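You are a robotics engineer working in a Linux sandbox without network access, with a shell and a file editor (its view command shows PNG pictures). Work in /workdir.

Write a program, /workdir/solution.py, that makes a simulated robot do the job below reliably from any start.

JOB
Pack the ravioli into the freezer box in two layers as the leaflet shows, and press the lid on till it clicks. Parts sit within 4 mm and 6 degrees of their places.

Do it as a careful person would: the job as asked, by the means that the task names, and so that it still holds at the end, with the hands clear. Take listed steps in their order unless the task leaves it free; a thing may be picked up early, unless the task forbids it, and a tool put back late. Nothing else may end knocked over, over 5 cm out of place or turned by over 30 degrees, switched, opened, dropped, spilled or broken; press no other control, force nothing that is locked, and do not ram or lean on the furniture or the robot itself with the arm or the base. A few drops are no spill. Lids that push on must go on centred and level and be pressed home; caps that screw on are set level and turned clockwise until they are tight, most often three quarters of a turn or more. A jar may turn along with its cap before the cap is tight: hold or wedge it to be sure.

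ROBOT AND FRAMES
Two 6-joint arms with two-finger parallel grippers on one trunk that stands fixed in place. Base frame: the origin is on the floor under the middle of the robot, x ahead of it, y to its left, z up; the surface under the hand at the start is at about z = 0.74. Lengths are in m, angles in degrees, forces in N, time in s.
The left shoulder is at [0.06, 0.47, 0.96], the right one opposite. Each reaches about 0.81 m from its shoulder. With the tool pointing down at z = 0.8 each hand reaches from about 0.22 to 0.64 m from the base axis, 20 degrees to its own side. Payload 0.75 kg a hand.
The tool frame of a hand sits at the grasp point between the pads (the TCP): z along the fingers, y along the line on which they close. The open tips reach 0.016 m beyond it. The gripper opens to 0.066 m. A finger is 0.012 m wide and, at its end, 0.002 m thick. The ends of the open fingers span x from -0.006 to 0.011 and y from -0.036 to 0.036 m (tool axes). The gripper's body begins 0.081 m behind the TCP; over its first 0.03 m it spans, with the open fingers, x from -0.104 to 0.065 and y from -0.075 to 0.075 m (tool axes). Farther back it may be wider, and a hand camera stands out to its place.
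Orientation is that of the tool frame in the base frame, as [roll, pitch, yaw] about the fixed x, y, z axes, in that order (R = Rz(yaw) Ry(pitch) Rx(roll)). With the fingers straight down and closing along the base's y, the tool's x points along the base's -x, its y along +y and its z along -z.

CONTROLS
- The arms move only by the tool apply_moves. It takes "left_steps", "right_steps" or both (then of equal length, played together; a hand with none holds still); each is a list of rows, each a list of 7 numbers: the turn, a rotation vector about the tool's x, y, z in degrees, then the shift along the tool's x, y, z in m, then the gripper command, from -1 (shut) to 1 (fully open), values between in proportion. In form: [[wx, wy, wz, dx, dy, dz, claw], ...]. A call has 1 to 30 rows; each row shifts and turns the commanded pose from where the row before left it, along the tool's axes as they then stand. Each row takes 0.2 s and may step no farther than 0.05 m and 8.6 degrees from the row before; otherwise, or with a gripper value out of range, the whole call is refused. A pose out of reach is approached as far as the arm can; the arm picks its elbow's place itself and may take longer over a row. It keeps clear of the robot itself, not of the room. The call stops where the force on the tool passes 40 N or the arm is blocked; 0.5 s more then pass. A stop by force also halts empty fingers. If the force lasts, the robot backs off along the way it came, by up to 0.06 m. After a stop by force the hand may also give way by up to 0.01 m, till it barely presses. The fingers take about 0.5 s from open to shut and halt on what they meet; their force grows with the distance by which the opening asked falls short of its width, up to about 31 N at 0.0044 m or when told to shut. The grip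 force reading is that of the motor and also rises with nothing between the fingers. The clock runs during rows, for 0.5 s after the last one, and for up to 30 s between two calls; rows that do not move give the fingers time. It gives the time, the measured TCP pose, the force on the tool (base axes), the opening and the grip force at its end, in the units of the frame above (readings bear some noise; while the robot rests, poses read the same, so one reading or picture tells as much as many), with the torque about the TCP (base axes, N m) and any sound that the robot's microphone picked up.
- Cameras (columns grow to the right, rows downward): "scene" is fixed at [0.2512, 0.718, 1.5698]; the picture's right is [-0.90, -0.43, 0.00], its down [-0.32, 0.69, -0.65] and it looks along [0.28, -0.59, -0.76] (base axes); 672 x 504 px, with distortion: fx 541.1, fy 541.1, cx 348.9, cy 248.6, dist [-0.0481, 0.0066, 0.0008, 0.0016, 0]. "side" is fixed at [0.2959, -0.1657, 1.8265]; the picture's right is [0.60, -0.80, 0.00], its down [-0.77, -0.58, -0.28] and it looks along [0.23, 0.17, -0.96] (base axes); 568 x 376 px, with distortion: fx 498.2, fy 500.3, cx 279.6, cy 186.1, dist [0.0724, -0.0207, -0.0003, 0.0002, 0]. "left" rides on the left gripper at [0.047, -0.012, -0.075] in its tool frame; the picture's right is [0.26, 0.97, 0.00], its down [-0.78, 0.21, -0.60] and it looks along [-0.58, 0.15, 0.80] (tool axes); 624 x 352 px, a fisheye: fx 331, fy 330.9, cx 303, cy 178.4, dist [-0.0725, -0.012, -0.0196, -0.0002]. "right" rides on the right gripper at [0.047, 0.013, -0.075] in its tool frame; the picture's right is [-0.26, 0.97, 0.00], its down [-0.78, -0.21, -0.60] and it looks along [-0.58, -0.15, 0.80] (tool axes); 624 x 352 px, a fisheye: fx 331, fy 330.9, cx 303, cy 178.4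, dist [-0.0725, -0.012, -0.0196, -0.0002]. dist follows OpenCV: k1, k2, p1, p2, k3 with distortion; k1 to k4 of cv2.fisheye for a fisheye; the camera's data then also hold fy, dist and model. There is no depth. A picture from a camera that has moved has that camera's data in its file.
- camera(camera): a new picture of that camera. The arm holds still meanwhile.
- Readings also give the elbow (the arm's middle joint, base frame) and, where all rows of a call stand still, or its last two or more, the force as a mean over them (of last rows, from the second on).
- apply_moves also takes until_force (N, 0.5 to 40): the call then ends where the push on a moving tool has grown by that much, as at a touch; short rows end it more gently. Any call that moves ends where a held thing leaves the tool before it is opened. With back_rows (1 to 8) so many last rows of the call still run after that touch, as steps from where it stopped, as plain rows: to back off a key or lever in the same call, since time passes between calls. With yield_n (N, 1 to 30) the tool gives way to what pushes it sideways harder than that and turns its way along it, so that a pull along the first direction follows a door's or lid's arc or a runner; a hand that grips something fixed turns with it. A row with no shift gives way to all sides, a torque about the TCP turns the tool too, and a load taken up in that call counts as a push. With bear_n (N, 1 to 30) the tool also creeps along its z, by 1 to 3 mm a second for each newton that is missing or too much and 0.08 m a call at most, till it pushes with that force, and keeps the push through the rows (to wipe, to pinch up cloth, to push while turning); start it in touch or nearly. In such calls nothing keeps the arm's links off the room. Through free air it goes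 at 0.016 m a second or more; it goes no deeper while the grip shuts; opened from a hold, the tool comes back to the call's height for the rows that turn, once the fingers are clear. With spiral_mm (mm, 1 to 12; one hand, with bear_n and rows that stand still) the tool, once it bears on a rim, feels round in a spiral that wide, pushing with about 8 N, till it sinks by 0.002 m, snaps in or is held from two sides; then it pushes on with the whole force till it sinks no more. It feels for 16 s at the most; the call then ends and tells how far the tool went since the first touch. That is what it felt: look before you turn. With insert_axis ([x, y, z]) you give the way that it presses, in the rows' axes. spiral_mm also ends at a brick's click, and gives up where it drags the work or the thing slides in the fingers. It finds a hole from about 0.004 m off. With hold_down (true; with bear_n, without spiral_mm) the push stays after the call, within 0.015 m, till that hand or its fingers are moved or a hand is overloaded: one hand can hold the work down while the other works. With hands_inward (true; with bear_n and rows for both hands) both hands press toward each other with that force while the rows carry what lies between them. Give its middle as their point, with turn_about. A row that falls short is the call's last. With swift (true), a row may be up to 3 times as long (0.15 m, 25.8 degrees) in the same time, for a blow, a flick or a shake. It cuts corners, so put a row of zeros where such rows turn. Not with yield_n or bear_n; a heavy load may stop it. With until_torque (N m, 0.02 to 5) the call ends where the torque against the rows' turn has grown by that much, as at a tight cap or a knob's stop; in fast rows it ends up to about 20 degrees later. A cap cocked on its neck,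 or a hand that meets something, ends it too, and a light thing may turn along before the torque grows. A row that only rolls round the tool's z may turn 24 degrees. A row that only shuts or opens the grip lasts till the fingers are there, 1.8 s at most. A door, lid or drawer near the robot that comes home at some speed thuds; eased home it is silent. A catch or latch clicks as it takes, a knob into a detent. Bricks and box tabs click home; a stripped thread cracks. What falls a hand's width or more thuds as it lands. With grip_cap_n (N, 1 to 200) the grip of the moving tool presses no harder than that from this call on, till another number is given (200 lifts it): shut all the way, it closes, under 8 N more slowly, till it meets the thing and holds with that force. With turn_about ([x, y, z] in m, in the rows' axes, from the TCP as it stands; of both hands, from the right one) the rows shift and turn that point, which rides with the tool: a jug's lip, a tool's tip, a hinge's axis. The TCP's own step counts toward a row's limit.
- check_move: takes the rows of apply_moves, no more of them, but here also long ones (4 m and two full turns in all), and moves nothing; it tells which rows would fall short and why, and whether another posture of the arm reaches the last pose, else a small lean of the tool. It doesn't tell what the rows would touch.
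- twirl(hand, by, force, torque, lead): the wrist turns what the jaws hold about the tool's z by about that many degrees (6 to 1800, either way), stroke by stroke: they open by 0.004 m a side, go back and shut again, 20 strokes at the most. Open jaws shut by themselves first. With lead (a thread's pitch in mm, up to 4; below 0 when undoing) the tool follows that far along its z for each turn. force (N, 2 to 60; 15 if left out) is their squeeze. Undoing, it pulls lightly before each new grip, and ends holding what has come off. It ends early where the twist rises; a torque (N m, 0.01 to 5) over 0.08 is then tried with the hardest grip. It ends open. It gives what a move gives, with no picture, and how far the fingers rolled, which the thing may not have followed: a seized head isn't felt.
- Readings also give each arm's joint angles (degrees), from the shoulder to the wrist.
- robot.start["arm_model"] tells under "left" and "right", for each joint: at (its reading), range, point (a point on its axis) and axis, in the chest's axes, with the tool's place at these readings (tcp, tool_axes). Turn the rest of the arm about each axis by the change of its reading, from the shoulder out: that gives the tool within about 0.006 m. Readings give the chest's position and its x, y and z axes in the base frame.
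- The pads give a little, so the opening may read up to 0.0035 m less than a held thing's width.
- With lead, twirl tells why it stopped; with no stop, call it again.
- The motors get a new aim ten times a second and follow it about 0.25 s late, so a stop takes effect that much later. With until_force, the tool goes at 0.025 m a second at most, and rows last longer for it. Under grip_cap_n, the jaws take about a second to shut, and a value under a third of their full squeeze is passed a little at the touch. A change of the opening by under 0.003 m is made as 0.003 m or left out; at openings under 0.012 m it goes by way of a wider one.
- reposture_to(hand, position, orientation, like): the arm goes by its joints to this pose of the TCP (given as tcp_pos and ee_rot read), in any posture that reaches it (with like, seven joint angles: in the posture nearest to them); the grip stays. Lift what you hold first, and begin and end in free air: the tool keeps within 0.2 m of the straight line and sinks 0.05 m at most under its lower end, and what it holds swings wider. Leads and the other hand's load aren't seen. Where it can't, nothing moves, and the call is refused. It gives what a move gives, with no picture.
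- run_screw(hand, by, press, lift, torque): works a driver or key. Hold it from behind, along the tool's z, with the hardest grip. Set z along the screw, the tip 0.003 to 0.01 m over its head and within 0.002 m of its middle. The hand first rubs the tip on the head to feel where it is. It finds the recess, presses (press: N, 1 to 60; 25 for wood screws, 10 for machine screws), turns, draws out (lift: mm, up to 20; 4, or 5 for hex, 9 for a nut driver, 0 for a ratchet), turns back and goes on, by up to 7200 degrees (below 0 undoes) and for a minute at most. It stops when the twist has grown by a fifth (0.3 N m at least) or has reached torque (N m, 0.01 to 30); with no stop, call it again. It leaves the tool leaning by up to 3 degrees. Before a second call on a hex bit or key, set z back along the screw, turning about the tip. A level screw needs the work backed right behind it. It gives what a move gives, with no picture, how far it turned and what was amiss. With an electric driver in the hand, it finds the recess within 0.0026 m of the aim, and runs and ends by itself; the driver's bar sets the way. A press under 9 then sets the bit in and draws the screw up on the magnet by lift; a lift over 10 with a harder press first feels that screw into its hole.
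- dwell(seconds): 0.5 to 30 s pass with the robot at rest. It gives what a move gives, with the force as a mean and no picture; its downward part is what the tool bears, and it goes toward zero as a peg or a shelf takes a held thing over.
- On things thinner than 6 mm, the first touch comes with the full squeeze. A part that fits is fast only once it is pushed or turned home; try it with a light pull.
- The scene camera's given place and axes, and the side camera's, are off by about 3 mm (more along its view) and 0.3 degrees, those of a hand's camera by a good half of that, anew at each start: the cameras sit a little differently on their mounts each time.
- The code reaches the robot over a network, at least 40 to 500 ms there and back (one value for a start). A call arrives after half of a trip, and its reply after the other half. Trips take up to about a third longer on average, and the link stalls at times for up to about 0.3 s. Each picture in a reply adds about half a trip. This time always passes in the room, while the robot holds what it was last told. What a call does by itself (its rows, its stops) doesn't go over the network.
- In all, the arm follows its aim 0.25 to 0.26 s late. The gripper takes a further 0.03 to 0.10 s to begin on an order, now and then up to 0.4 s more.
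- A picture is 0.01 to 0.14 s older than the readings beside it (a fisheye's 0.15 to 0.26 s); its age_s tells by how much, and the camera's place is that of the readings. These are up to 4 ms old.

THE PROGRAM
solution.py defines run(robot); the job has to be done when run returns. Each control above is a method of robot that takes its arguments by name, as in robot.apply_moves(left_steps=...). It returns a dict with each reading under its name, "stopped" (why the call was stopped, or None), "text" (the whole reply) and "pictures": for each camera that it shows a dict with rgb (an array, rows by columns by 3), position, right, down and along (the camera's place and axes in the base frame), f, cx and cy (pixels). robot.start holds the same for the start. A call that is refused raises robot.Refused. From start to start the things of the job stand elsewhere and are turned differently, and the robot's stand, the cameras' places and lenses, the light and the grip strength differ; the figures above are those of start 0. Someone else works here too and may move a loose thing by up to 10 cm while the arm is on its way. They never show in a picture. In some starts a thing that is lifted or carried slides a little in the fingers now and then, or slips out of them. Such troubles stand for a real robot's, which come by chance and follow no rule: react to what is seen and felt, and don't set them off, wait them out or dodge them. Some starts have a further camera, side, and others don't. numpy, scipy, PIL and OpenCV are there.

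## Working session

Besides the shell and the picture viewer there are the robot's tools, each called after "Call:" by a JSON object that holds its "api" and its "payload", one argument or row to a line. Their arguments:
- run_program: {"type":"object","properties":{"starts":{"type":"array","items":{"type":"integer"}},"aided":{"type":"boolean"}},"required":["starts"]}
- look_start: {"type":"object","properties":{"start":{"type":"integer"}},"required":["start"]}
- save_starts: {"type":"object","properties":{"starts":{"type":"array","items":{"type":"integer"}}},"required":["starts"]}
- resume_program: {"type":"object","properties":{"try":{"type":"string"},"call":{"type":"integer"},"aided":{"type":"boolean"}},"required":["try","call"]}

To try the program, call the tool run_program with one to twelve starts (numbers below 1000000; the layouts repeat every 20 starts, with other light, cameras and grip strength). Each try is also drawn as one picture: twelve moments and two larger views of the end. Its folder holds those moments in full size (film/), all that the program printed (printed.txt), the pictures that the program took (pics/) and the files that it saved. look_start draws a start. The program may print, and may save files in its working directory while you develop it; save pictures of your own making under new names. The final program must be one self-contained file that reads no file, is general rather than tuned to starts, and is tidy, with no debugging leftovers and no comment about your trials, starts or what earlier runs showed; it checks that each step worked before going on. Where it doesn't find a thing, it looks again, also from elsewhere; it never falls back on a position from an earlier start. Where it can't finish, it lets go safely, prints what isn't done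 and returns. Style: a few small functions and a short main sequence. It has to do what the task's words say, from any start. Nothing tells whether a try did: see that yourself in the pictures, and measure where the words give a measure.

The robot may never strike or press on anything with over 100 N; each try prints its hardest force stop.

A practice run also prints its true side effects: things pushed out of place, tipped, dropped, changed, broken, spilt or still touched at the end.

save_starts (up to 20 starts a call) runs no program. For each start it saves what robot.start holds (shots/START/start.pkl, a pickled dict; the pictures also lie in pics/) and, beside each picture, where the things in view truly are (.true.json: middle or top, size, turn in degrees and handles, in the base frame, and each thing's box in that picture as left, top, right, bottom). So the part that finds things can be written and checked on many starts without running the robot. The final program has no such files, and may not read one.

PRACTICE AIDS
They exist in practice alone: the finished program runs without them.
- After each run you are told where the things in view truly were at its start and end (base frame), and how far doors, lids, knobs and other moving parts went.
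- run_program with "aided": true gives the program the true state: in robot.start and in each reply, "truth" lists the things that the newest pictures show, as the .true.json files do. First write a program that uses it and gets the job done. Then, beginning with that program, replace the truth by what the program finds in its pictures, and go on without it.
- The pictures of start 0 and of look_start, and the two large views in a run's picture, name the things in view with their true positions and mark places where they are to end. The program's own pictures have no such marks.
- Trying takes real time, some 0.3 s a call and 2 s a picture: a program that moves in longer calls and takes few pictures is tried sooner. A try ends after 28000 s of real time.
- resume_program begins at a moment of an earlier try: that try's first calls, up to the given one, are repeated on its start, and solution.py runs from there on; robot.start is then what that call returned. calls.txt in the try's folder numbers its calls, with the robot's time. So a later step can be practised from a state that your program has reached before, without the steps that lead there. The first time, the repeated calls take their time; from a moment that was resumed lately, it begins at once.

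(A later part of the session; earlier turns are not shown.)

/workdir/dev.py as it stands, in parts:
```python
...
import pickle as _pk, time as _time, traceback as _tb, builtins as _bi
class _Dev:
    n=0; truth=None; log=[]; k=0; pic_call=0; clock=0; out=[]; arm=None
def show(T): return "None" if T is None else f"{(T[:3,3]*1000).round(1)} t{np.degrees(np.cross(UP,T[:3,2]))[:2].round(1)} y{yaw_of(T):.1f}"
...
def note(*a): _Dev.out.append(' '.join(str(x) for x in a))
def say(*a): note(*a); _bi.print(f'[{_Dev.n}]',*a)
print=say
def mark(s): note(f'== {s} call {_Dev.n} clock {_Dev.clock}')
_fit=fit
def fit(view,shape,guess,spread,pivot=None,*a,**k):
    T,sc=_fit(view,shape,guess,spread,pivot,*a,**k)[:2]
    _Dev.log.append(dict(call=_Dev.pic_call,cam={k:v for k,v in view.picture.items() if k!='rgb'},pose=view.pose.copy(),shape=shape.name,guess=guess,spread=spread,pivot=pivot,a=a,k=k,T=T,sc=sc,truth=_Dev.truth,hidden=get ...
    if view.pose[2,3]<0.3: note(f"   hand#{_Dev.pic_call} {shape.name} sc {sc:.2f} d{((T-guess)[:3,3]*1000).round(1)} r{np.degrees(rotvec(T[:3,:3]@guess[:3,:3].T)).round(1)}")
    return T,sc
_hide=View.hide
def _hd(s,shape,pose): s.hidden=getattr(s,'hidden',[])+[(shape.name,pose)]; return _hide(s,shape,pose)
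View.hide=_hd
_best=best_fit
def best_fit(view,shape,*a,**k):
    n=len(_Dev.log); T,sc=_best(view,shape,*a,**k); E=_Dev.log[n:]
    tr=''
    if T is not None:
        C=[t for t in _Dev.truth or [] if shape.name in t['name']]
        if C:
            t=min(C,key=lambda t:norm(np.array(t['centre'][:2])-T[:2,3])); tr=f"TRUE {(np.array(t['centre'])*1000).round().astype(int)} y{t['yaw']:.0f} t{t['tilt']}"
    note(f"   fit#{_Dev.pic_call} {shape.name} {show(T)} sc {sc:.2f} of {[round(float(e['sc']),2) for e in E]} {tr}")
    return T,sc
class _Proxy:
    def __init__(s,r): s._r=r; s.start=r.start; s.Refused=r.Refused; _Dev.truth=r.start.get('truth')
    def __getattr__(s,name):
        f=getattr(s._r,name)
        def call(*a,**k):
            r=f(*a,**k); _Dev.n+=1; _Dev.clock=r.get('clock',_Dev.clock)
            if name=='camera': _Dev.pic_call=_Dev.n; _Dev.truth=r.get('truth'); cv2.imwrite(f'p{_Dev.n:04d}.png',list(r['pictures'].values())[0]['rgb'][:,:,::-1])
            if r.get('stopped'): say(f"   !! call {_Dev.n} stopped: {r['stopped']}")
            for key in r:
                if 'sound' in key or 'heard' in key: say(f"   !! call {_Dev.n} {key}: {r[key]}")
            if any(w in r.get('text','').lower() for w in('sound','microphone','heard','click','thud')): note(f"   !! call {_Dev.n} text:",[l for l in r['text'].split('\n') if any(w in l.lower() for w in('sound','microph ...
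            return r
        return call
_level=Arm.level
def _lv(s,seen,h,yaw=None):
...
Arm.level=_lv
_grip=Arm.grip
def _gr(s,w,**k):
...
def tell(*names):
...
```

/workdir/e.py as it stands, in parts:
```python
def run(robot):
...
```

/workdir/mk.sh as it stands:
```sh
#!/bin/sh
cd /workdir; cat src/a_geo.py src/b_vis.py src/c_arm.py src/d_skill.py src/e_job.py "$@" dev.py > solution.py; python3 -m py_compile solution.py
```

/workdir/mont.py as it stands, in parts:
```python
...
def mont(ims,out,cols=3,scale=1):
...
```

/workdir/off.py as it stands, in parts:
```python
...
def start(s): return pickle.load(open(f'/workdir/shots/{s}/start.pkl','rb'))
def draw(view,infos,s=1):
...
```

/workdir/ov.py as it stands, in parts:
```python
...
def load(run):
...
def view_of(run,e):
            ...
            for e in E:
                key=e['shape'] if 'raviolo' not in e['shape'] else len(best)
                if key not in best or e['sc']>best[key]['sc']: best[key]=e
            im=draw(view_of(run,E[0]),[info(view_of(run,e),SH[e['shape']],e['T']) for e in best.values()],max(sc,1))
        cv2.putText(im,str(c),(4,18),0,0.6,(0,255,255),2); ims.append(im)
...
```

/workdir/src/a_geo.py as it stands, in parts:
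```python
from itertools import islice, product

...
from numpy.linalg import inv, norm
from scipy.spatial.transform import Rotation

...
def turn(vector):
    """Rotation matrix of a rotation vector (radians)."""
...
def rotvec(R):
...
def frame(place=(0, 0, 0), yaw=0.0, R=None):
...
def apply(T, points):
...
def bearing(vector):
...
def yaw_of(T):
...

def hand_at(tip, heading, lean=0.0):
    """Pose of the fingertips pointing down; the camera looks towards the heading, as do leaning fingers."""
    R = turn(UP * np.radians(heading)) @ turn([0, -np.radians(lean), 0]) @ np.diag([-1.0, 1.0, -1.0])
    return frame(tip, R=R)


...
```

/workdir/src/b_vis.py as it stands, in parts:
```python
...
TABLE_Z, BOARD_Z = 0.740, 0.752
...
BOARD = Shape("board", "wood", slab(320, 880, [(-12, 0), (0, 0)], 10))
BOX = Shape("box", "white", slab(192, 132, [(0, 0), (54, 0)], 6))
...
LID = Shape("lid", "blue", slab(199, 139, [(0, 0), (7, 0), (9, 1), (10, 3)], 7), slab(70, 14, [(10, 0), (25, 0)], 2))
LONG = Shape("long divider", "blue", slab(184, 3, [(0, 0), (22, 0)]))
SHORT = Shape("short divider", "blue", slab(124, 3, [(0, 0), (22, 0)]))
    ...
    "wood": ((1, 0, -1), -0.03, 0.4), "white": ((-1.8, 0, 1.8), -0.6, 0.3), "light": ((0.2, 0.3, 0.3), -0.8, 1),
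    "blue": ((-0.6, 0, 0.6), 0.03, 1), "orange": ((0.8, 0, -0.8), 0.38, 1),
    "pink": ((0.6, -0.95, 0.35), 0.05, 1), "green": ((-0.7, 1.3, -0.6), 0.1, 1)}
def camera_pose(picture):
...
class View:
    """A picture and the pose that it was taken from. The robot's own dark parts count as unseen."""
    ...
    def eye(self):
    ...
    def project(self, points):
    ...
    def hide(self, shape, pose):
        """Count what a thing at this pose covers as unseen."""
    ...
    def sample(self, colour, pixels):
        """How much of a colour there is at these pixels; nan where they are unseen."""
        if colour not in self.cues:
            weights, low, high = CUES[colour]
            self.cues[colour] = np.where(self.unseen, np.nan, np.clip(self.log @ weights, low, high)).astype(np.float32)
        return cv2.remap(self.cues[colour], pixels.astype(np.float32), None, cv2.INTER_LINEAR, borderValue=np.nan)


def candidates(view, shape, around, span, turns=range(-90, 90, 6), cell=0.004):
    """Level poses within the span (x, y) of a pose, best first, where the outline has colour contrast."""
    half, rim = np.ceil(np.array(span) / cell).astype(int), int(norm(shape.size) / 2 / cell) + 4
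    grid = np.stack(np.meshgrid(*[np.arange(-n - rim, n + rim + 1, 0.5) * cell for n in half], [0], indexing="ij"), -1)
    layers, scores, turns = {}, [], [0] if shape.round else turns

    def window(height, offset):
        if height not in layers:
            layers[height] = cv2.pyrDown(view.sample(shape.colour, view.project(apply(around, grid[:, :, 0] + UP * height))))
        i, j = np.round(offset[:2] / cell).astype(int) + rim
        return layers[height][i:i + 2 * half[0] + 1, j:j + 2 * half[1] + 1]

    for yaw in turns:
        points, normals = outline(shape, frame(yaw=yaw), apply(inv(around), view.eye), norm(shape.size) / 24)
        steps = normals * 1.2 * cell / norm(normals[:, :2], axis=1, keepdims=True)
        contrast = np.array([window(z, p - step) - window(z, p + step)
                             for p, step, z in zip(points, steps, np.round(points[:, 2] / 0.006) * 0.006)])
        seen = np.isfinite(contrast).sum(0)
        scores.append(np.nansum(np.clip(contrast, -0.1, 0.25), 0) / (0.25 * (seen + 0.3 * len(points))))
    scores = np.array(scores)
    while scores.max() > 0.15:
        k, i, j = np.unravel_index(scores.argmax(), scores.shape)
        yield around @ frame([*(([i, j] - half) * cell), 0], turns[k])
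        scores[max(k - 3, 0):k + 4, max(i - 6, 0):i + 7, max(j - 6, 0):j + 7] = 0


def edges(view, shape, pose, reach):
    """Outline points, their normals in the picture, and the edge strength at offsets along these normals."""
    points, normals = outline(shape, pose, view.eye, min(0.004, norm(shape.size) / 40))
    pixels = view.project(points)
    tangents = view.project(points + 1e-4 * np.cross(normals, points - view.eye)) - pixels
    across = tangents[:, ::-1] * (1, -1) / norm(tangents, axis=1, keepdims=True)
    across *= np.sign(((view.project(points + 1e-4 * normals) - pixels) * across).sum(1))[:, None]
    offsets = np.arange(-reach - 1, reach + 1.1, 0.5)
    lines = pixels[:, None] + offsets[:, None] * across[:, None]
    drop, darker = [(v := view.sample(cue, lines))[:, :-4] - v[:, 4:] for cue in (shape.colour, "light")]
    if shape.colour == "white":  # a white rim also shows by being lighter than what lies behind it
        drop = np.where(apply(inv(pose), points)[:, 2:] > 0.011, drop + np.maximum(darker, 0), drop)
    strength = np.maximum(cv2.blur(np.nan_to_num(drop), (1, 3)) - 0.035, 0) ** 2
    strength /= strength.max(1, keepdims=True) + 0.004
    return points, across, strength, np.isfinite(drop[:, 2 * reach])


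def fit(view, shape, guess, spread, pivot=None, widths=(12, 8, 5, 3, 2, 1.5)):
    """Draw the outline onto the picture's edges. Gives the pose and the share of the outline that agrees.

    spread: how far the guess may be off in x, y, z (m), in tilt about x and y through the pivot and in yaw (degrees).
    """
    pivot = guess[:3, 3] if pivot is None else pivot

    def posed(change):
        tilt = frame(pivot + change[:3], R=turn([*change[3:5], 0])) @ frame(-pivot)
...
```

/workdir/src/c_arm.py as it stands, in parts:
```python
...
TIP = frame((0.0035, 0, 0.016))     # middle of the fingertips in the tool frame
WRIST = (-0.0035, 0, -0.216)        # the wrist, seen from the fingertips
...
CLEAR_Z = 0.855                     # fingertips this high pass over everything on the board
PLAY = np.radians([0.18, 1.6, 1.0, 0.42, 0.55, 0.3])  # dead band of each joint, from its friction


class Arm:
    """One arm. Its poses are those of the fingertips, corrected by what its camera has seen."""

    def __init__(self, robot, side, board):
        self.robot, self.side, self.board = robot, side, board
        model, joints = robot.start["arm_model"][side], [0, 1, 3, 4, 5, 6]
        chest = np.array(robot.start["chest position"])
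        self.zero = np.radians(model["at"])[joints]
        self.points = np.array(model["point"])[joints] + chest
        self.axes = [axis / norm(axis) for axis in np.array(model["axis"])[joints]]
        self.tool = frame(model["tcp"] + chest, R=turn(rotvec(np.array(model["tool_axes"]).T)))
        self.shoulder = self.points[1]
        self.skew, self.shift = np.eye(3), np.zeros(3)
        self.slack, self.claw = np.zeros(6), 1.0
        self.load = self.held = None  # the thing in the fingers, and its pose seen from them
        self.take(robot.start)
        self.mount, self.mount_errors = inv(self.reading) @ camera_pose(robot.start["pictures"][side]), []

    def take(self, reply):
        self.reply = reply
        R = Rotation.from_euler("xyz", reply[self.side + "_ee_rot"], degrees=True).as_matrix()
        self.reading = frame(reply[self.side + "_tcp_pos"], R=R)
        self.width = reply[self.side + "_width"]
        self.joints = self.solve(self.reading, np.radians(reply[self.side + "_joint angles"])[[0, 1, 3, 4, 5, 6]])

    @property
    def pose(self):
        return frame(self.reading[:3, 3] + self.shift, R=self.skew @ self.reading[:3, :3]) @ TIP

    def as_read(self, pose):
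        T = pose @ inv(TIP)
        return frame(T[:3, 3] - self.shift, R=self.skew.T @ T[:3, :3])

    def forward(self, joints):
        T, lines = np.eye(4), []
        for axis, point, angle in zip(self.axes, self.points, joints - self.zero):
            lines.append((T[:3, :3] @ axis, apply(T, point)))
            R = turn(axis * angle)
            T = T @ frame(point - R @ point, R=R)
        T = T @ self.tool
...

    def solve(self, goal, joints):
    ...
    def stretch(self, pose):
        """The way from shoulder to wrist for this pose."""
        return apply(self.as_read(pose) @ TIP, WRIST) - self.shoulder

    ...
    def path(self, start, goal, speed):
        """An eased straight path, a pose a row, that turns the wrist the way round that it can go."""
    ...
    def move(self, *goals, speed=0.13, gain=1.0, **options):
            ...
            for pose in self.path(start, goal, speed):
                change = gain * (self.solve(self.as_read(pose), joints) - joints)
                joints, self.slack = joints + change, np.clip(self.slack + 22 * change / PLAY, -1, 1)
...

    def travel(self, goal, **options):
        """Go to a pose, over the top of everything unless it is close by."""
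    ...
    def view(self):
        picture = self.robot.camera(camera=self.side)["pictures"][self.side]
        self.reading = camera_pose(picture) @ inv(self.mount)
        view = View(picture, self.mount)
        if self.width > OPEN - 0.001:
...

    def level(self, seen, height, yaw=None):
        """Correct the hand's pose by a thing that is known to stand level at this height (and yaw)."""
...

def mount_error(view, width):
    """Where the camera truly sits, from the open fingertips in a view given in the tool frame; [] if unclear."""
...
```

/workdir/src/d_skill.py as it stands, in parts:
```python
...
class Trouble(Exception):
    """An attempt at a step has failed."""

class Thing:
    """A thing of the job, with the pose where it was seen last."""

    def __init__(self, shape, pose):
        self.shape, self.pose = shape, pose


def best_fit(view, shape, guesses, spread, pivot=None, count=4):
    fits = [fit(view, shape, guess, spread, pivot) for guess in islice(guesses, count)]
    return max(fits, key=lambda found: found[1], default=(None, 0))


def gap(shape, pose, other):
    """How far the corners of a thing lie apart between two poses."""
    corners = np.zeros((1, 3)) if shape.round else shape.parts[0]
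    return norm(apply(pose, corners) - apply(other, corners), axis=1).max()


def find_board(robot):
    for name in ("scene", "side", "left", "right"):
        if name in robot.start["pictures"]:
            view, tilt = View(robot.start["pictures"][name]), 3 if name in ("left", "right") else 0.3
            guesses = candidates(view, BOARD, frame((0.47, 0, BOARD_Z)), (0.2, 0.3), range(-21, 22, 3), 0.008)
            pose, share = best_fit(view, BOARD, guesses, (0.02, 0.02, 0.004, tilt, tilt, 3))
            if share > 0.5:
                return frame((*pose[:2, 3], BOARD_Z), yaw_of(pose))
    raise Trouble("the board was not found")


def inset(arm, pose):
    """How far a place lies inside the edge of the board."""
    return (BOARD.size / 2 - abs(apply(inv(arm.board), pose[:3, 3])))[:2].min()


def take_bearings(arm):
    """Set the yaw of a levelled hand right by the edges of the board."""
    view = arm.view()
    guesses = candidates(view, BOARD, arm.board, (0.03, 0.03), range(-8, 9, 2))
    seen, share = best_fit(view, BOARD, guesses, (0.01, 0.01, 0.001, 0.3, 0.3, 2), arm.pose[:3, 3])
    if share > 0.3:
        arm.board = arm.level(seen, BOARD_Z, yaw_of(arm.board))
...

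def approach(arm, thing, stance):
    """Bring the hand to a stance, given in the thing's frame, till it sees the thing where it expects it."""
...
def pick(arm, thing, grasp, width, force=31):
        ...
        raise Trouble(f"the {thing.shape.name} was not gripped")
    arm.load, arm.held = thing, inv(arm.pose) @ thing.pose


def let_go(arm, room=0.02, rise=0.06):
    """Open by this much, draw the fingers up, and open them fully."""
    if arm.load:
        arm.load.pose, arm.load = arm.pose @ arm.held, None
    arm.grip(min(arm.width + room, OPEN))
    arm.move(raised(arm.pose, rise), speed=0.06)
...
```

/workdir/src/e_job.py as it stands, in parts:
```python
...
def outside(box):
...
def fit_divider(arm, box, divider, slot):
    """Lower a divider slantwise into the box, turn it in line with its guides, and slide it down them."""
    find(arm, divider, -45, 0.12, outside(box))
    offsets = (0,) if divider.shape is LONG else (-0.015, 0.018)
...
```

```bash
cd /workdir && python3 - <<'E'
s=open('src/a_geo.py').read()
s=s.replace('''def hand_at(tip''','''def nudged(T, change):
    """A pose after a small change: three numbers of shift, then three of turn about its own origin."""
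    return frame(T[:3, 3] + change[:3], R=turn(change[3:]) @ T[:3, :3])


def lever(offset):
    """Carries a small change over to a point at this offset."""
    return np.block([[np.eye(3), np.cross(offset, np.eye(3))], [np.zeros((3, 3)), np.eye(3)]])


def doubt(shift, turning):
    """Covariance of a small change, from its spreads along the axes (mm) and about them (degrees)."""
    return np.diag(np.r_[np.ones(3) * shift / 1000, np.ones(3) * np.radians(turning)] ** 2)


def hand_at(tip''')
open('src/a_geo.py','w').write(s)

s=open('src/b_vis.py').read()
i=s.index('def fit(')
s=s[:i]+'''Fit = namedtuple("Fit", "pose share change doubt")


def fit(view, shape, guess, prior):
    """Draw the outline onto the picture's edges, as far as the guess's covariance (prior) allows.

    Gives the pose, the share of the outline that agrees, the change from the guess and its covariance.
    """
    change, firmness = np.zeros(6), inv(prior)
    for width in (12, 8, 5, 3, 2, 1.5):
        pose, reach = nudged(guess, change), int(2 * width + 1)
        points, across, strength, seen = edges(view, shape, pose, reach)
        offsets = np.arange(-reach, reach + 0.1, 0.5)
        moved = [view.project(apply(nudged(pose, nudge) @ inv(pose), points)) for nudge in np.eye(6) * 1e-5]
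        slopes = ((np.array(moved) - view.project(points)) * across).sum(2).T / 1e-5
        step = np.zeros(6)
        for _ in range(4):
            pull = strength * np.exp(-0.5 * ((offsets - (slopes @ step)[:, None]) / width) ** 2)
            gaps, best = pull @ offsets / (pull.sum(1) + 1e-9), pull.max(1)
            weights = best / (best + 0.15) * 25 / ((seen.sum() + 20) * (0.5 + width ** 2))
            left = inv(slopes.T * weights @ slopes + firmness)
            step = left @ (slopes.T * weights @ gaps - firmness @ change)
        change = change + step
    agree = seen & (best > 0.3) & (abs(gaps - slopes @ step) < 1.2)
    return Fit(nudged(guess, change), agree.sum() / (0.75 * seen.sum() + 0.25 * len(seen)), change, left)


'''
open('src/b_vis.py','w').write(s)
s=open('src/a_geo.py').read()
s=s.replace("from itertools import islice, product","from collections import namedtuple\nfrom itertools import islice, product").replace("from scipy.spatial","from scipy.linalg import block_diag\nfrom scipy.spatial")
open('src/a_geo.py','w').write(s)

s=open('src/c_arm.py').read()
s=s.replace('''

class Arm:
    """One arm. Its poses are those of the fingertips, corrected by what its camera has seen."""
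''','''ERRORS = block_diag(np.diag(np.radians([0.8, 0.6, 0.6, 1.8, 1.8, 2.2]) ** 2), doubt(1.2, 0.3))


class Arm:
    """One arm. Its poses are those of the fingertips.

    The offsets of its six joints and of its tool are learnt from every view, by a Kalman filter whose
    covariance also covers the poses of the box and of the part at hand.
    """
''')
s=s.replace("        self.skew, self.shift = np.eye(3), np.zeros(3)\n","        self.errors, self.covariance = np.zeros(12), block_diag(ERRORS, np.zeros((12, 12)))\n")
a=s.index("    @property\n    def pose"); b=s.index("    def forward")
s=s[:a]+'''    @property
    def fingers(self):
        return nudged(np.eye(4), self.errors[6:]) @ TIP

    @property
    def pose(self):
        return self.forward(self.joints + self.errors[:6])[0] @ self.fingers

    def slopes(self, point):
        """How a point that rides with the hand changes with each of the arm's offsets."""
        T, jacobian = self.forward(self.joints + self.errors[:6])
        return lever(point - T[:3, 3]) @ np.c_[jacobian, block_diag(T[:3, :3], T[:3, :3])]

'''+s[b:]
s=s.replace("return apply(self.as_read(pose) @ TIP, WRIST) - self.shoulder","return apply(pose, WRIST) - self.shoulder")
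s=s.replace("change = gain * (self.solve(self.as_read(pose), joints) - joints)","change = gain * (self.solve(pose @ inv(self.fingers), joints + self.errors[:6]) - self.errors[:6] - joints)")
a=s.index("    def level("); b=s.index("def mount_error")
s=s[:a].rstrip()+"\n\n\n"+s[b:]
s=s.replace("        self.reading = camera_pose(picture) @ inv(self.mount)\n","        self.joints = self.solve(camera_pose(picture) @ inv(self.mount), self.joints)\n        self.covariance[:12, :12] += 0.0003 * ERRORS\n")
s=s.replace('''        self.reading = frame(reply[self.side + "_tcp_pos"], R=R)
        self.width = reply[self.side + "_width"]
        self.joints = self.solve(self.reading, np.radians(reply[self.side + "_joint angles"])[[0, 1, 3, 4, 5, 6]])
''','''        self.width = reply[self.side + "_width"]
        self.joints = self.solve(frame(reply[self.side + "_tcp_pos"], R=R), np.radians(reply[self.side + "_joint angles"])[JOINTS])
''')
s=s.replace("self.mount, self.mount_errors = inv(self.reading) @","self.mount, self.mount_errors = inv(self.forward(self.joints)[0]) @")
s=s.replace('''model, joints = robot.start["arm_model"][side], [0, 1, 3, 4, 5, 6]
        chest = np.array(robot.start["chest position"])''','''model, chest = robot.start["arm_model"][side], np.array(robot.start["chest position"])''').replace('[joints]','[JOINTS]')
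s=s.replace("PLAY = np","JOINTS = [0, 1, 3, 4, 5, 6]         # those of the seven readings that move\nPLAY = np")
open('src/c_arm.py','w').write(s)

s=open('src/d_skill.py').read()
a=s.index("class Thing:"); b=s.index("def approach(")
s=s[:a]+'''class Thing:
    """A thing of the job, with the pose where an arm has seen it last."""

    def __init__(self, arm, shape, pose):
        self.arm, self.shape, self.slot = arm, shape, np.s_[12:18] if shape is BOX else np.s_[18:24]
        self.put(pose)

    def put(self, pose):
        self.pose, self.arm.covariance = self.afresh(pose)

    def afresh(self, pose):
        """The resting pose and the filter's covariance if the thing has newly come about here."""
        depth = inset(self.arm, pose)
        flat = depth > (0.03 if self.shape.round else 0)
        covariance = self.arm.covariance.copy()
        covariance[self.slot] = covariance[:, self.slot] = 0
        tilt = 0.15 if flat else 12 if self.shape.round else 2
        covariance[self.slot, self.slot] = doubt((12, 12, 0.6 if flat else 6), (tilt, tilt, 5))
        return frame((*pose[:2, 3], BOARD_Z if depth > 0 else TABLE_Z), yaw_of(pose)), covariance

    def shaken(self):
        """The filter's covariance if the thing has been bumped."""
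        covariance = self.arm.covariance.copy()
        covariance[self.slot, self.slot] += doubt((4, 4, 0), (0, 0, 2))
        return covariance

    def spot(self, view, span, turns, wanted=lambda pose: True):
        """Measure the thing where it was, or else within the span. Tells whether it is seen."""
        arm, tries = self.arm, []
        others = filter(wanted, candidates(view, self.shape, self.afresh(self.pose)[0], span, turns))
        for guess, covariance, handicap in ((self.pose, arm.covariance, 0), (self.pose, self.shaken(), 0.06),
                                            *((*self.afresh(other), 0.15) for other in islice(others, 4))):
            slopes = np.c_[-arm.slopes(guess[:3, 3]), np.eye(12, 24, 12)[:0].T[:6], np.eye(24)[self.slot, 12:]]
            prior = slopes @ covariance @ slopes.T + doubt(0.3, 0.2)
            found = fit(view, self.shape, guess, prior)
            if found.share > 0.4 + 2 * handicap and wanted(found.pose):
                gain = covariance @ slopes.T @ inv(prior)
                tries.append((found.share - handicap, guess, gain @ found.change,
                              covariance - gain @ (prior - found.doubt) @ gain.T))
        if tries:
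            _, guess, change, arm.covariance = max(tries, key=lambda entry: entry[0])
            self.pose, arm.errors = nudged(guess, change[self.slot]), arm.errors + change[:12]
        return bool(tries)


def gap(shape, pose, other):
    """How far the corners of a thing lie apart between two poses."""
    corners = np.zeros((1, 3)) if shape.round else shape.parts[0]
    return norm(apply(pose, corners) - apply(other, corners), axis=1).max()


def find_board(robot):
    for name in ("scene", "side", "left", "right"):
        if name in robot.start["pictures"]:
            view, tilt = View(robot.start["pictures"][name]), 3 if name in ("left", "right") else 0.3
            guesses = candidates(view, BOARD, frame((0.47, 0, BOARD_Z)), (0.2, 0.3), range(-21, 22, 3), 0.008)
            fits = [fit(view, BOARD, guess, doubt((20, 20, 4), (tilt, tilt, 3))) for guess in islice(guesses, 4)]
            if fits and (best := max(fits, key=lambda found: found.share)).share > 0.5:
                return frame((*best.pose[:2, 3], BOARD_Z), yaw_of(best.pose))
    raise Trouble("the board was not found")


def inset(arm, pose):
    """How far a place lies inside the edge of the board."""
    return (BOARD.size / 2 - abs(apply(inv(arm.board), pose[:3, 3])))[:2].min()


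def look(arm):
    """A view from the hand. What the hand holds is measured in it, and then left out."""
    view = arm.view()
    if arm.load:
        camera, view.pose, reach = view.pose, inv(arm.pose) @ view.pose, lever(arm.held[:3, 3])
        firm, slid = (fit(view, arm.load.shape, arm.held, reach @ spread @ reach.T)
                      for spread in (doubt((0.8, 0.3, 0.6), (0.2, 0.5, 0.2)), doubt((4, 0.5, 4), (0.5, 8, 0.5))))
        arm.held, view.pose = (slid if slid.share > max(firm.share + 0.08, 0.35) else firm).pose, camera
        view.hide(arm.load.shape, arm.pose @ arm.held)
    return view


def look_at(arm, thing):
    """Measure anew a thing that should still be where it was. Tells whether it is seen."""
    return thing.spot(look(arm), 0.55 * thing.shape.size[:2] + 0.01, range(-12, 13, 4))


def survey(arm, place, swing=0, distance=0.17):
    """Go where the hand's camera overlooks a place."""
    sight = hand_at((0, 0, 0), bearing(place[:3, 3] - arm.shoulder) + swing, -5)
    arm.travel(frame(place[:3, 3] - distance * sight[:3, :3] @ (-0.42, 0, 0.9)) @ sight)


def find(arm, thing, swing=0, span=0.15, wanted=lambda pose: True):
    """Search around where a thing was seen last, from several sides if need be."""
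    for more, farther in ((0, 0), (50, 0.03), (-50, 0.03), (20, 0.1), (-20, 0.1)):
        survey(arm, thing.pose, swing + more, 0.11 + 0.4 * span + farther)
        if thing.spot(look(arm), (span + farther,) * 2, range(-90, 90, 6), wanted):
            return
    raise Trouble(f"the {thing.shape.name} was not found")


'''+s[b:]
s=s.replace("np.c_[-arm.slopes(guess[:3, 3]), np.eye(12, 24, 12)[:0].T[:6], np.eye(24)[self.slot, 12:]]","np.c_[-arm.slopes(guess[:3, 3]), np.eye(24)[self.slot, 12:]]")
s=s.replace('''    arm.load, arm.held = thing, inv(arm.pose) @ thing.pose
''','''    off = inv(thing.pose @ grasp) @ arm.pose  # the pads square the thing up, all but this much in their plane
    arm.load, arm.held = thing, inv(grasp @ frame(off[:3, 3] * (1, 0, 1), R=turn(rotvec(off[:3, :3]) * (0, 1, 0))))
''')
s=s.replace('''        arm.load.pose, arm.load = arm.pose @ arm.held, None
''','''        arm.load.put(arm.pose @ arm.held)
        arm.load = None
''')
open('src/d_skill.py','w').write(s)
s=open('src/e_job.py').read()
s=s.replace("    take_bearings(arm)\n","")
s=s.replace("    find(arm, divider, -45","    divider.put(divider.pose)\n    find(arm, divider, -45")
open('src/e_job.py','w').write(s)

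s=open('dev.py').read()
a=s.index("_fit=fit"); b=s.index("class _Proxy")
s=s[:a]+'''_fit=fit
def fit(view,shape,guess,prior):
    F=_fit(view,shape,guess,prior); T,sc=F[:2]
    _Dev.log.append(dict(call=_Dev.pic_call,cam={k:v for k,v in view.picture.items() if k!='rgb'},pose=view.pose.copy(),shape=shape.name,guess=guess,prior=prior,T=T,sc=sc,truth=_Dev.truth,hidden=getattr(view,'hidden',[])[:]))
    if view.pose[2,3]<0.3: note(f"   hand#{_Dev.pic_call} {shape.name} sc {sc:.2f} d{((T-guess)[:3,3]*1000).round(1)} r{np.degrees(rotvec(T[:3,:3]@guess[:3,:3].T)).round(1)}")
    return F
_hide=View.hide
def _hd(s,shape,pose): s.hidden=getattr(s,'hidden',[])+[(shape.name,pose)]; return _hide(s,shape,pose)
View.hide=_hd
_spot=Thing.spot
def _sp(s,view,*a,**k):
    n=len(_Dev.log); ok=_spot(s,view,*a,**k); E=_Dev.log[n:]; tr=''; T=s.pose
    C=[t for t in _Dev.truth or [] if s.shape.name in t['name']]
    if C:
        t=min(C,key=lambda t:norm(np.array(t['centre'][:2])-T[:2,3])); tr=f"TRUE {(np.array(t['centre'])*1000).round().astype(int)} y{t['yaw']:.0f} t{t['tilt']}"
    b=min(E,key=lambda e:norm(e['T'][:2,3]-T[:2,3])); 
    for e in E: e['chosen']=e is b
    note(f"   spot#{_Dev.pic_call} {s.shape.name} {'' if ok else 'NOT SEEN'} {show(T)} {[round(float(e['sc']),2) for e in E]} inn{((b['T']-E[0]['guess'])[:3,3]*1000).round(1)} {tr}"+(f" E{np.degrees(s.arm.errors[:6]).round(1)}" if s.shape.broad else ''))
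    return ok
Thing.spot=_sp
'''+s[b:]
a=s.index("_level=Arm.level"); b=s.index("_grip=Arm.grip")
s=s[:a]+s[b:]
s=s.replace("class _Dev:","np.set_printoptions(suppress=True,linewidth=200)\nclass _Dev:")
open('dev.py','w').write(s)
s=open('ov.py').read()
s=s.replace("if key not in best or e['sc']>best[key]['sc']: best[key]=e","if key not in best or (e.get('chosen',0),e['sc'])>(best[key].get('chosen',0),best[key]['sc']): best[key]=e").replace("key=e['shape'] if 'raviolo' not in e['shape'] else len(best)","key=e['shape']")
s=s.replace("im=draw(view_of(run,E[0]),","im=draw(view_of(run,E[-1]),")
open('ov.py','w').write(s)
E
python3 - <<'E'
import sys; sys.path.insert(0,'/workdir')
from off import *
off=np.array([0.1,0.2,0.3]); ch=np.array([0,0,0,1e-3,2e-3,-1e-3])
print(lever(off)@ch, np.cross(ch[3:],off))
E
python3 ov.py 009_start5 37-45
```

```text
[ 0.0008 -0.0004  0.      0.001   0.002  -0.001 ] [ 0.0008 -0.0004  0.    ]
```

View /workdir/v/a.png

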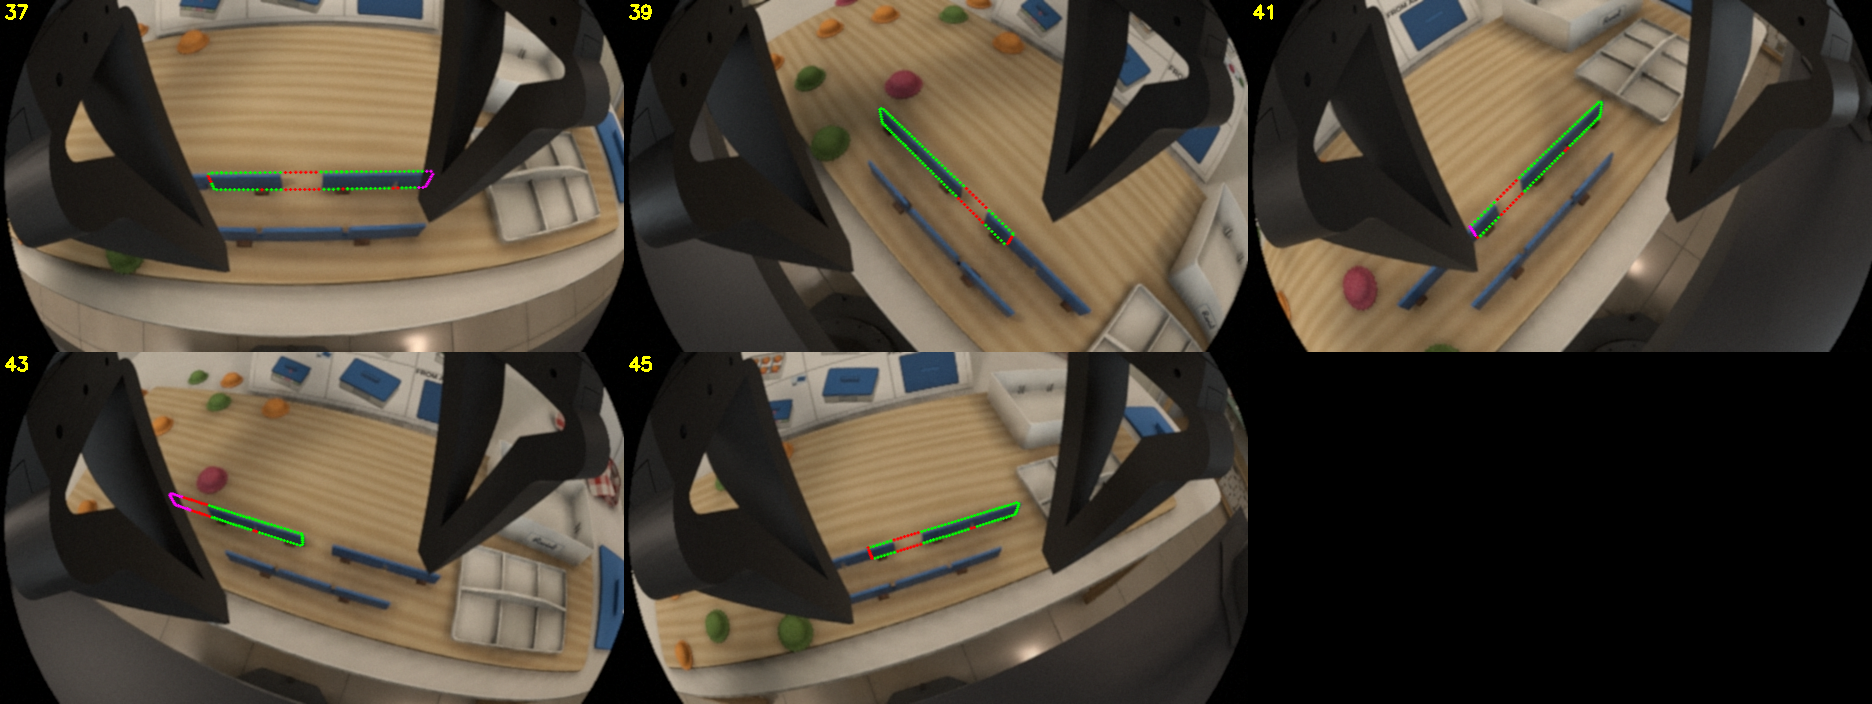

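```bash
cd /workdir && cat > t20.py <<'E'
from ov import *
import off
src=open('src/b_vis.py').read()
for clip,cell in((0.25,0.004),(0.12,0.004),(0.08,0.004),(0.12,0.003)):
    ns=dict(globals()); exec(src.replace("np.clip(contrast, -0.1, 0.25), 0) / (0.25 *",f"np.clip(contrast, -0.1, {clip}), 0) / ({clip} *"),ns)
    print(clip,cell)
    for run,calls,sh in(('009_start5',(37,39,41,43,45),LONG),('009_start0',(34,),LONG),('009_start0',(18,32),BOX),('009_start5',(3,),LID)):
        L=load(run)
        for c in calls:
            e=[e for e in L if e['call']==c][0]; v=view_of(run,e); t0=time.time()
            near=frame((0.3,-0.05,BOARD_Z),90) if sh is LONG and run[-1]=='5' else frame(e['guess'][:3,3]+[0.02,0.01,0],90)
            G=list(islice(ns['candidates'](v,sh,near,(0.15,0.15),cell=cell),10)); t1=time.time()
            print('  ',c,[round(float(fit(v,sh,g,doubt((12,12,2),(0.5,0.5,5))).share),2) for g in G],round(t1-t0,2),round(time.time()-t1,2))
E
python3 t20.py
```

```text
0.25 0.004
   37 [0.42, 0.55, 0.61, 0.59, 0.38, 0.59, 0.46, 0.4, 0.32, 0.43] 0.07 0.07
   39 [0.51, 0.49, 0.63, 0.44, 0.22, 0.51, 0.54, 0.14, 0.5, 0.09] 0.06 0.07
   41 [0.61, 0.34, 0.33, 0.51, 0.54, 0.32, 0.29, 0.49, 0.19, 0.5] 0.06 0.07
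   43 [0.36, 0.53, 0.23, 0.51, 0.5, 0.46, 0.26, 0.29, 0.45, 0.46] 0.06 0.07
   45 [0.3, 0.33, 0.45, 0.45, 0.28, 0.39, 0.24, 0.46, 0.45, 0.4] 0.06 0.07
   34 [0.85, 0.89, 0.84, 0.76, 0.75, 0.71, 0.73, 0.71, 0.66, 0.68] 0.06 0.07
   18 [0.93, 0.94, 0.61, 0.52, 0.45, 0.45, 0.61, 0.94, 0.47, 0.41] 0.11 0.09
   32 [0.74, 0.71, 0.49, 0.37, 0.34, 0.43, 0.18, 0.33, 0.14, 0.29] 0.1 0.09
   3 [0.77, 0.76, 0.45, 0.35, 0.38, 0.31, 0.43, 0.28, 0.36, 0.33] 0.07 0.09
0.12 0.004
   37 [0.42, 0.37, 0.61, 0.55, 0.6, 0.41, 0.45, 0.23, 0.57, 0.32] 0.07 0.07
   39 [0.21, 0.5, 0.62, 0.45, 0.14, 0.1, 0.41, 0.09, 0.54, 0.33] 0.06 0.06
   41 [0.34, 0.61, 0.33, 0.18, 0.32, 0.54, 0.51, 0.49, 0.29, 0.5] 0.06 0.07
   43 [0.36, 0.25, 0.29, 0.54, 0.51, 0.46, 0.5, 0.29, 0.21, 0.45] 0.06 0.07
   45 [0.3, 0.33, 0.28, 0.45, 0.44, 0.24, 0.39, 0.45, 0.18, 0.45] 0.06 0.07
   34 [0.83, 0.87, 0.82, 0.71, 0.73, 0.75, 0.71, 0.71, 0.66, 0.69] 0.06 0.07
   18 [0.94, 0.61, 0.93, 0.41, 0.61, 0.51, 0.12, 0.94, 0.16, 0.47] 0.09 0.08
   32 [0.74, 0.69, 0.35, 0.43, 0.13, 0.3, 0.21, 0.13, 0.37, 0.22] 0.09 0.09
   3 [0.77, 0.76, 0.45, 0.31, 0.36, 0.38, 0.43, 0.36, 0.28, 0.35] 0.07 0.09
0.08 0.004
   37 [0.42, 0.61, 0.33, 0.55, 0.58, 0.45, 0.4, 0.3, 0.57, 0.32] 0.07 0.07
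   39 [0.22, 0.62, 0.51, 0.53, 0.5, 0.14, 0.1, 0.44, 0.09, 0.54] 0.06 0.07
   41 [0.34, 0.61, 0.33, 0.18, 0.32, 0.54, 0.49, 0.49, 0.51, 0.29] 0.07 0.07
   43 [0.36, 0.25, 0.29, 0.54, 0.51, 0.46, 0.27, 0.21, 0.5, 0.45] 0.06 0.07
   45 [0.3, 0.33, 0.28, 0.45, 0.24, 0.44, 0.39, 0.45, 0.21, 0.18] 0.06 0.07
   34 [0.83, 0.87, 0.82, 0.71, 0.73, 0.75, 0.71, 0.74, 0.66, 0.66] 0.07 0.07
   18 [0.94, 0.61, 0.41, 0.52, 0.12, 0.61, 0.16, 0.23, 0.17, 0.94] 0.1 0.09
   32 [0.74, 0.74, 0.35, 0.13, 0.13, 0.21, 0.29, 0.28, 0.11, 0.43] 0.1 0.09
   3 [0.77, 0.76, 0.77, 0.31, 0.36, 0.38, 0.36, 0.43, 0.28, 0.35] 0.06 0.09
0.12 0.003
   37 [0.42, 0.55, 0.4, 0.58, 0.42, 0.56, 0.58, 0.57, 0.33, 0.34] 0.09 0.07
   39 [0.22, 0.13, 0.63, 0.51, 0.5, 0.1, 0.49, 0.15, 0.47, 0.39] 0.09 0.07
   41 [0.34, 0.35, 0.61, 0.31, 0.53, 0.34, 0.31, 0.51, 0.54, 0.15] 0.09 0.07
   43 [0.36, 0.24, 0.27, 0.29, 0.43, 0.54, 0.5, 0.49, 0.28, 0.42] 0.08 0.07
   45 [0.3, 0.37, 0.29, 0.46, 0.25, 0.33, 0.45, 0.43, 0.39, 0.46] 0.08 0.07
   34 [0.88, 0.9, 0.85, 0.83, 0.75, 0.76, 0.7, 0.71, 0.73, 0.54] 0.1 0.07
   18 [0.94, 0.52, 0.93, 0.61, 0.51, 0.41, 0.47, 0.61, 0.94, 0.46] 0.15 0.09
   32 [0.72, 0.76, 0.53, 0.72, 0.58, 0.38, 0.12, 0.31, 0.13, 0.41] 0.17 0.11
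   3 [0.77, 0.77, 0.76, 0.39, 0.41, 0.31, 0.43, 0.33, 0.36, 0.26] 0.12 0.1
```

```bash
cd /workdir && cat > t21.py <<'E'
from ov import *
run='009_start5'; L=load(run); ims=[]
for c in (37,39,43):
    e=[e for e in L if e['call']==c][0]; v=view_of(run,e)
    near=frame((0.3,-0.05,BOARD_Z),90)
    print(v.eye,[ (g[:2,3]*1000).round().tolist()+[round(yaw_of(g))] for g in islice(candidates(v,LONG,near,(0.15,0.15)),8)])
    print([ (show(F.pose),round(F.share,2)) for F in [fit(v,LONG,frame((x,-0.05,BOARD_Z),91),doubt((12,12,2),(0.5,0.5,5))) for x in (0.305,0.315)]])
    v.sample('blue',np.zeros((1,1,2))); q=v.cues['blue']; im=np.dstack([np.nan_to_num(q)*500]*3).clip(0,255).astype(np.uint8); im[np.isnan(q)]=(0,0,128); ims.append(im[::-1,::-1])
mont(ims,'v/a.png',3)
E
python3 t21.py
```

```text
[ 0.21848133 -0.05913257  0.99138558] [[312.0, -50.0, 90], [364.0, -162.0, 96], [356.0, -66.0, 90], [356.0, -30.0, 90], [312.0, -82.0, 90], [356.0, 58.0, 90], [356.0, -98.0, 90], [312.0, -22.0, 90]]
[('[310.7 -52.8 751.3] tilt [ 0.  -0.3] yaw 91.9', np.float64(0.42)), ('[310.8 -52.9 751.2] tilt [ 0.  -0.4] yaw 91.9', np.float64(0.42))]
[ 0.24729444 -0.13295104  1.02317204] [[356.0, -86.0, 90], [356.0, -34.0, 90], [356.0, -6.0, 90], [356.0, -166.0, 90], [312.0, -54.0, 90], [356.0, -114.0, 90], [356.0, 54.0, 90], [312.0, -86.0, 90]]
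[('[310.8 -54.8 751.2] tilt [-0.  -0.4] yaw 91.4', np.float64(0.22)), ('[310.8 -54.8 751.2] tilt [-0.  -0.4] yaw 91.4', np.float64(0.2))]
[ 0.19231183 -0.10905069  1.08862569] [[316.0, -54.0, 90], [360.0, 58.0, 90], [316.0, -26.0, 90], [360.0, -6.0, 90], [360.0, -34.0, 90], [360.0, -78.0, 90], [316.0, 10.0, 90], [316.0, -82.0, 90]]
[('[315.3 -55.  751.4] tilt [-0.  -0.3] yaw 91.1', np.float64(0.35)), ('[315.4 -55.  751.3] tilt [-0.  -0.3] yaw 91.1', np.float64(0.36))]
```

View /workdir/v/a.png

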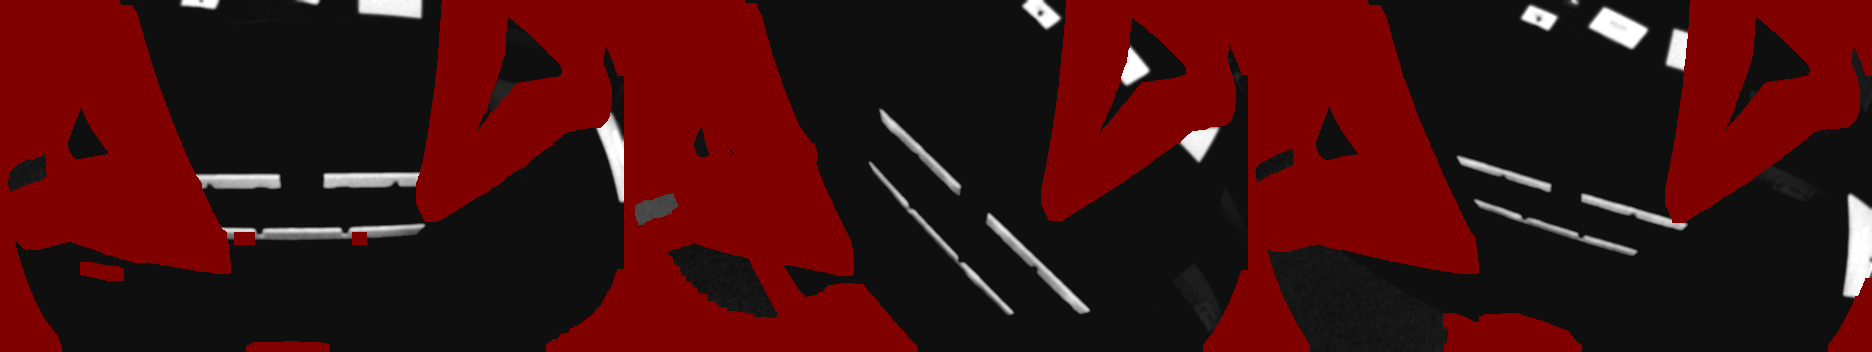

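```bash
cd /workdir && python3 - <<'E'
s=open('src/b_vis.py').read()
s=s.replace('''    "blue": ((-0.6, 0, 0.6), 0.03, 1), "orange"''','''    "blue": ((-0.6, 0, 0.6), 0.03, 1), "cool": ((-0.8, 0, 0.8), -1, 1), "orange"''')
s=s.replace('''            self.cues[colour] = np.where(self.unseen, np.nan, np.clip(self.log @ weights, low, high)).astype(np.float32)
''','''            cue = np.clip((np.exp(self.log) if colour == "cool" else self.log) @ weights, low, high)
            self.cues[colour] = np.where(self.unseen, np.nan, cue).astype(np.float32)
''')
s=s.replace('''    drop, darker = [(v := view.sample(cue, lines))[:, :-4] - v[:, 4:] for cue in (shape.colour, "light")]
    if shape.colour == "white":  # a white rim also shows by being lighter than what lies behind it
        drop = np.where(apply(inv(pose), points)[:, 2:] > 0.011, drop + np.maximum(darker, 0), drop)
''','''
    def fall(cue):
        values = view.sample(cue, lines)
        return values[:, :-4] - values[:, 4:]

    drop = fall(shape.colour)
    if shape.colour == "white":  # a white rim also shows by being lighter than what lies behind it
        drop = np.where(apply(inv(pose), points)[:, 2:] > 0.011, drop + np.maximum(fall("light"), 0), drop)
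    if shape.colour == "blue":  # blur shifts a dark edge on the log scale, but not on the plain one
        drop = np.where(cv2.dilate(np.nan_to_num(drop), np.ones((1, 13))) > 0.04, fall("cool"), drop)
''')
open('src/b_vis.py','w').write(s)
E
cat > t22.py <<'E'
from ov import *
import t18
for run in('010_start25','010_start47','010_start29'):
    rec,model,chest=pickle.load(open(f'runs/{run}/rec.pkl','rb')); L=load(run); d=[]
    for r in rec:
        e=max([e for e in L if e['call']==r['call']],key=lambda e:e['sc']); v=view_of(run,e)
        F=fit(v,LID,e['T'],doubt(8,4)); d.append((r['sc'],F.share)); r['lid_in_cam']=inv(v.pose)@F.pose; r['sc']=F.share
    print(np.mean(d,0)); pickle.dump((rec,model,chest),open(f'runs/{run}/rec2.pkl','wb'))
E
python3 t22.py; sed -i "s/rec.pkl/rec2.pkl/" t18.py; sed -i "s/for names in(.*/for names in(('lid','joint'),('lid','joint','size'),('lid','joint','size','tool')):/" t19.py; python3 t19.py; python3 t21.py
```

```text
[0.9  0.89]
[0.91 0.91]
[0.91 0.91]
010_start25 60 mean [-0.18 -0.39 -0.77  2.8  -1.33 -1.85] sd [3.88 3.1  3.85 0.46 0.52 0.47]
   ('joint',) res [0.5  0.55 0.55 0.43 0.34 0.16] [-1.53 -0.09 -0.06  2.39 -2.26  0.34]
   ('joint', 'size') res [0.51 0.54 0.55 0.43 0.34 0.16] [-1.53 -0.08 -0.06  2.39 -2.25  0.35 -0.05]
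   ('joint', 'size', 'tool') res [0.45 0.5  0.52 0.25 0.34 0.15] [-1.56  0.1  -0.1   2.42 -2.3   0.13 -0.12  0.49 -0.06 -0.85  0.01 -0.33  0.16]
010_start47 60 mean [ 0.11  0.06  1.45 -0.46  0.78  2.81] sd [4.16 3.06 1.58 0.63 0.56 0.33]
   ('joint',) res [0.86 0.95 1.13 0.38 0.44 0.26] [ 0.1  -0.25  0.17 -0.29  0.99 -3.7 ]
   ('joint', 'size') res [0.74 0.78 1.04 0.39 0.45 0.27] [ 0.13 -0.43  0.21 -0.29  0.93 -3.76  0.66]
   ('joint', 'size', 'tool') res [0.43 0.58 1.   0.28 0.3  0.27] [ 0.11 -0.1   0.21 -0.24  0.82 -1.57  0.49  0.16  0.67 -2.08 -0.16 -0.33 -1.52]
010_start29 60 mean [ 0.05 -0.09 -0.1   0.66  0.39  1.72] sd [1.55 1.75 0.99 0.42 0.42 0.21]
   ('joint',) res [0.52 0.81 0.49 0.27 0.28 0.13] [-0.55  0.09 -0.2   0.78  0.13 -2.34]
   ('joint', 'size') res [0.38 0.59 0.49 0.26 0.28 0.13] [-0.55  0.31 -0.34  0.78  0.2  -2.25 -0.67]
   ('joint', 'size', 'tool') res [0.37 0.51 0.46 0.21 0.24 0.13] [-0.55  0.29 -0.32  0.8   0.22 -1.14 -0.11  1.24  0.23 -0.85  0.03 -0.24 -1.04]
[ 0.21848133 -0.05913257  0.99138558] [[312.0, -50.0, 90], [364.0, -162.0, 96], [356.0, -66.0, 90], [356.0, -30.0, 90], [312.0, -82.0, 90], [356.0, 58.0, 90], [356.0, -98.0, 90], [312.0, -22.0, 90]]
[('[310.3 -54.5 751.9] tilt [ 0.  -0.1] yaw 91.8', np.float64(0.86)), ('[310.4 -54.6 751.8] tilt [ 0.  -0.1] yaw 91.7', np.float64(0.86))]
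[ 0.24729444 -0.13295104  1.02317204] [[356.0, -86.0, 90], [356.0, -34.0, 90], [356.0, -6.0, 90], [356.0, -166.0, 90], [312.0, -54.0, 90], [356.0, -114.0, 90], [356.0, 54.0, 90], [312.0, -86.0, 90]]
[('[310.2 -55.6 751.9] tilt [ 0.  -0.1] yaw 91.4', np.float64(0.69)), ('[310.2 -55.7 751.8] tilt [ 0.  -0.1] yaw 91.4', np.float64(0.69))]
[ 0.19231183 -0.10905069  1.08862569] [[316.0, -54.0, 90], [360.0, 58.0, 90], [316.0, -26.0, 90], [360.0, -6.0, 90], [360.0, -34.0, 90], [360.0, -78.0, 90], [316.0, 10.0, 90], [316.0, -82.0, 90]]
[('[314.5 -55.7 752.1] tilt [ 0. -0.] yaw 91.3', np.float64(1.0)), ('[314.6 -55.7 752. ] tilt [ 0. -0.] yaw 91.3', np.float64(1.0))]
```

```bash
cd /workdir && python3 - <<'E'
s=open('src/b_vis.py').read()
s=s.replace("np.clip(contrast, -0.1, 0.25), 0) / (0.25 *","np.clip(contrast, -0.1, 0.15), 0) / (0.15 *")
open('src/b_vis.py','w').write(s)
s=open('src/d_skill.py').read()
s=s.replace("for other in islice(others, 4))","for other in islice(others, 8))")
s=s.replace("+ swing, -5)","+ swing)")
open('src/d_skill.py','w').write(s)
s=open('src/e_job.py').read()
s=s.replace("find(arm, divider, -45, 0.12, outside(box))","find(arm, divider, -15, 0.13, outside(box))")
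open('src/e_job.py','w').write(s)
E
cat > e.py <<'E'
def run(robot):
    board=find_board(robot)
    L,R=Arm(robot,'left',board),Arm(robot,'right',board)
    survey(L,board@frame((0.03,0.31,0)),0,0.23)
    lid=Thing(R,LID,board@frame((0.06,-0.26,0),90)); box=Thing(R,BOX,board@frame((0.04,0,0),90))
    def retry(f,*a):
        for k in range(3):
            try: return f(*a)
            except Trouble as t:
                say('TROUBLE',t); let_go(a[0])
    retry(park_lid,R,lid); mark('lid parked')
    retry(bring_box,R,box); mark('box brought')
    fit_divider(R,box,Thing(R,LONG,R.board@frame((-0.125,0,0),90)),frame((0,0,0.002))); mark('long')
    fit_divider(R,box,Thing(R,SHORT,R.board@frame((-0.08,-0.078,0),90)),frame((-0.031,0,0.002),90)); mark('short1')
    fit_divider(R,box,Thing(R,SHORT,R.board@frame((-0.08,0.078,0),90)),frame((0.031,0,0.002),90)); mark('short2')
    find(R,box); tell('box','divider')
E
./mk.sh e.py
```

```text
(no output)
```

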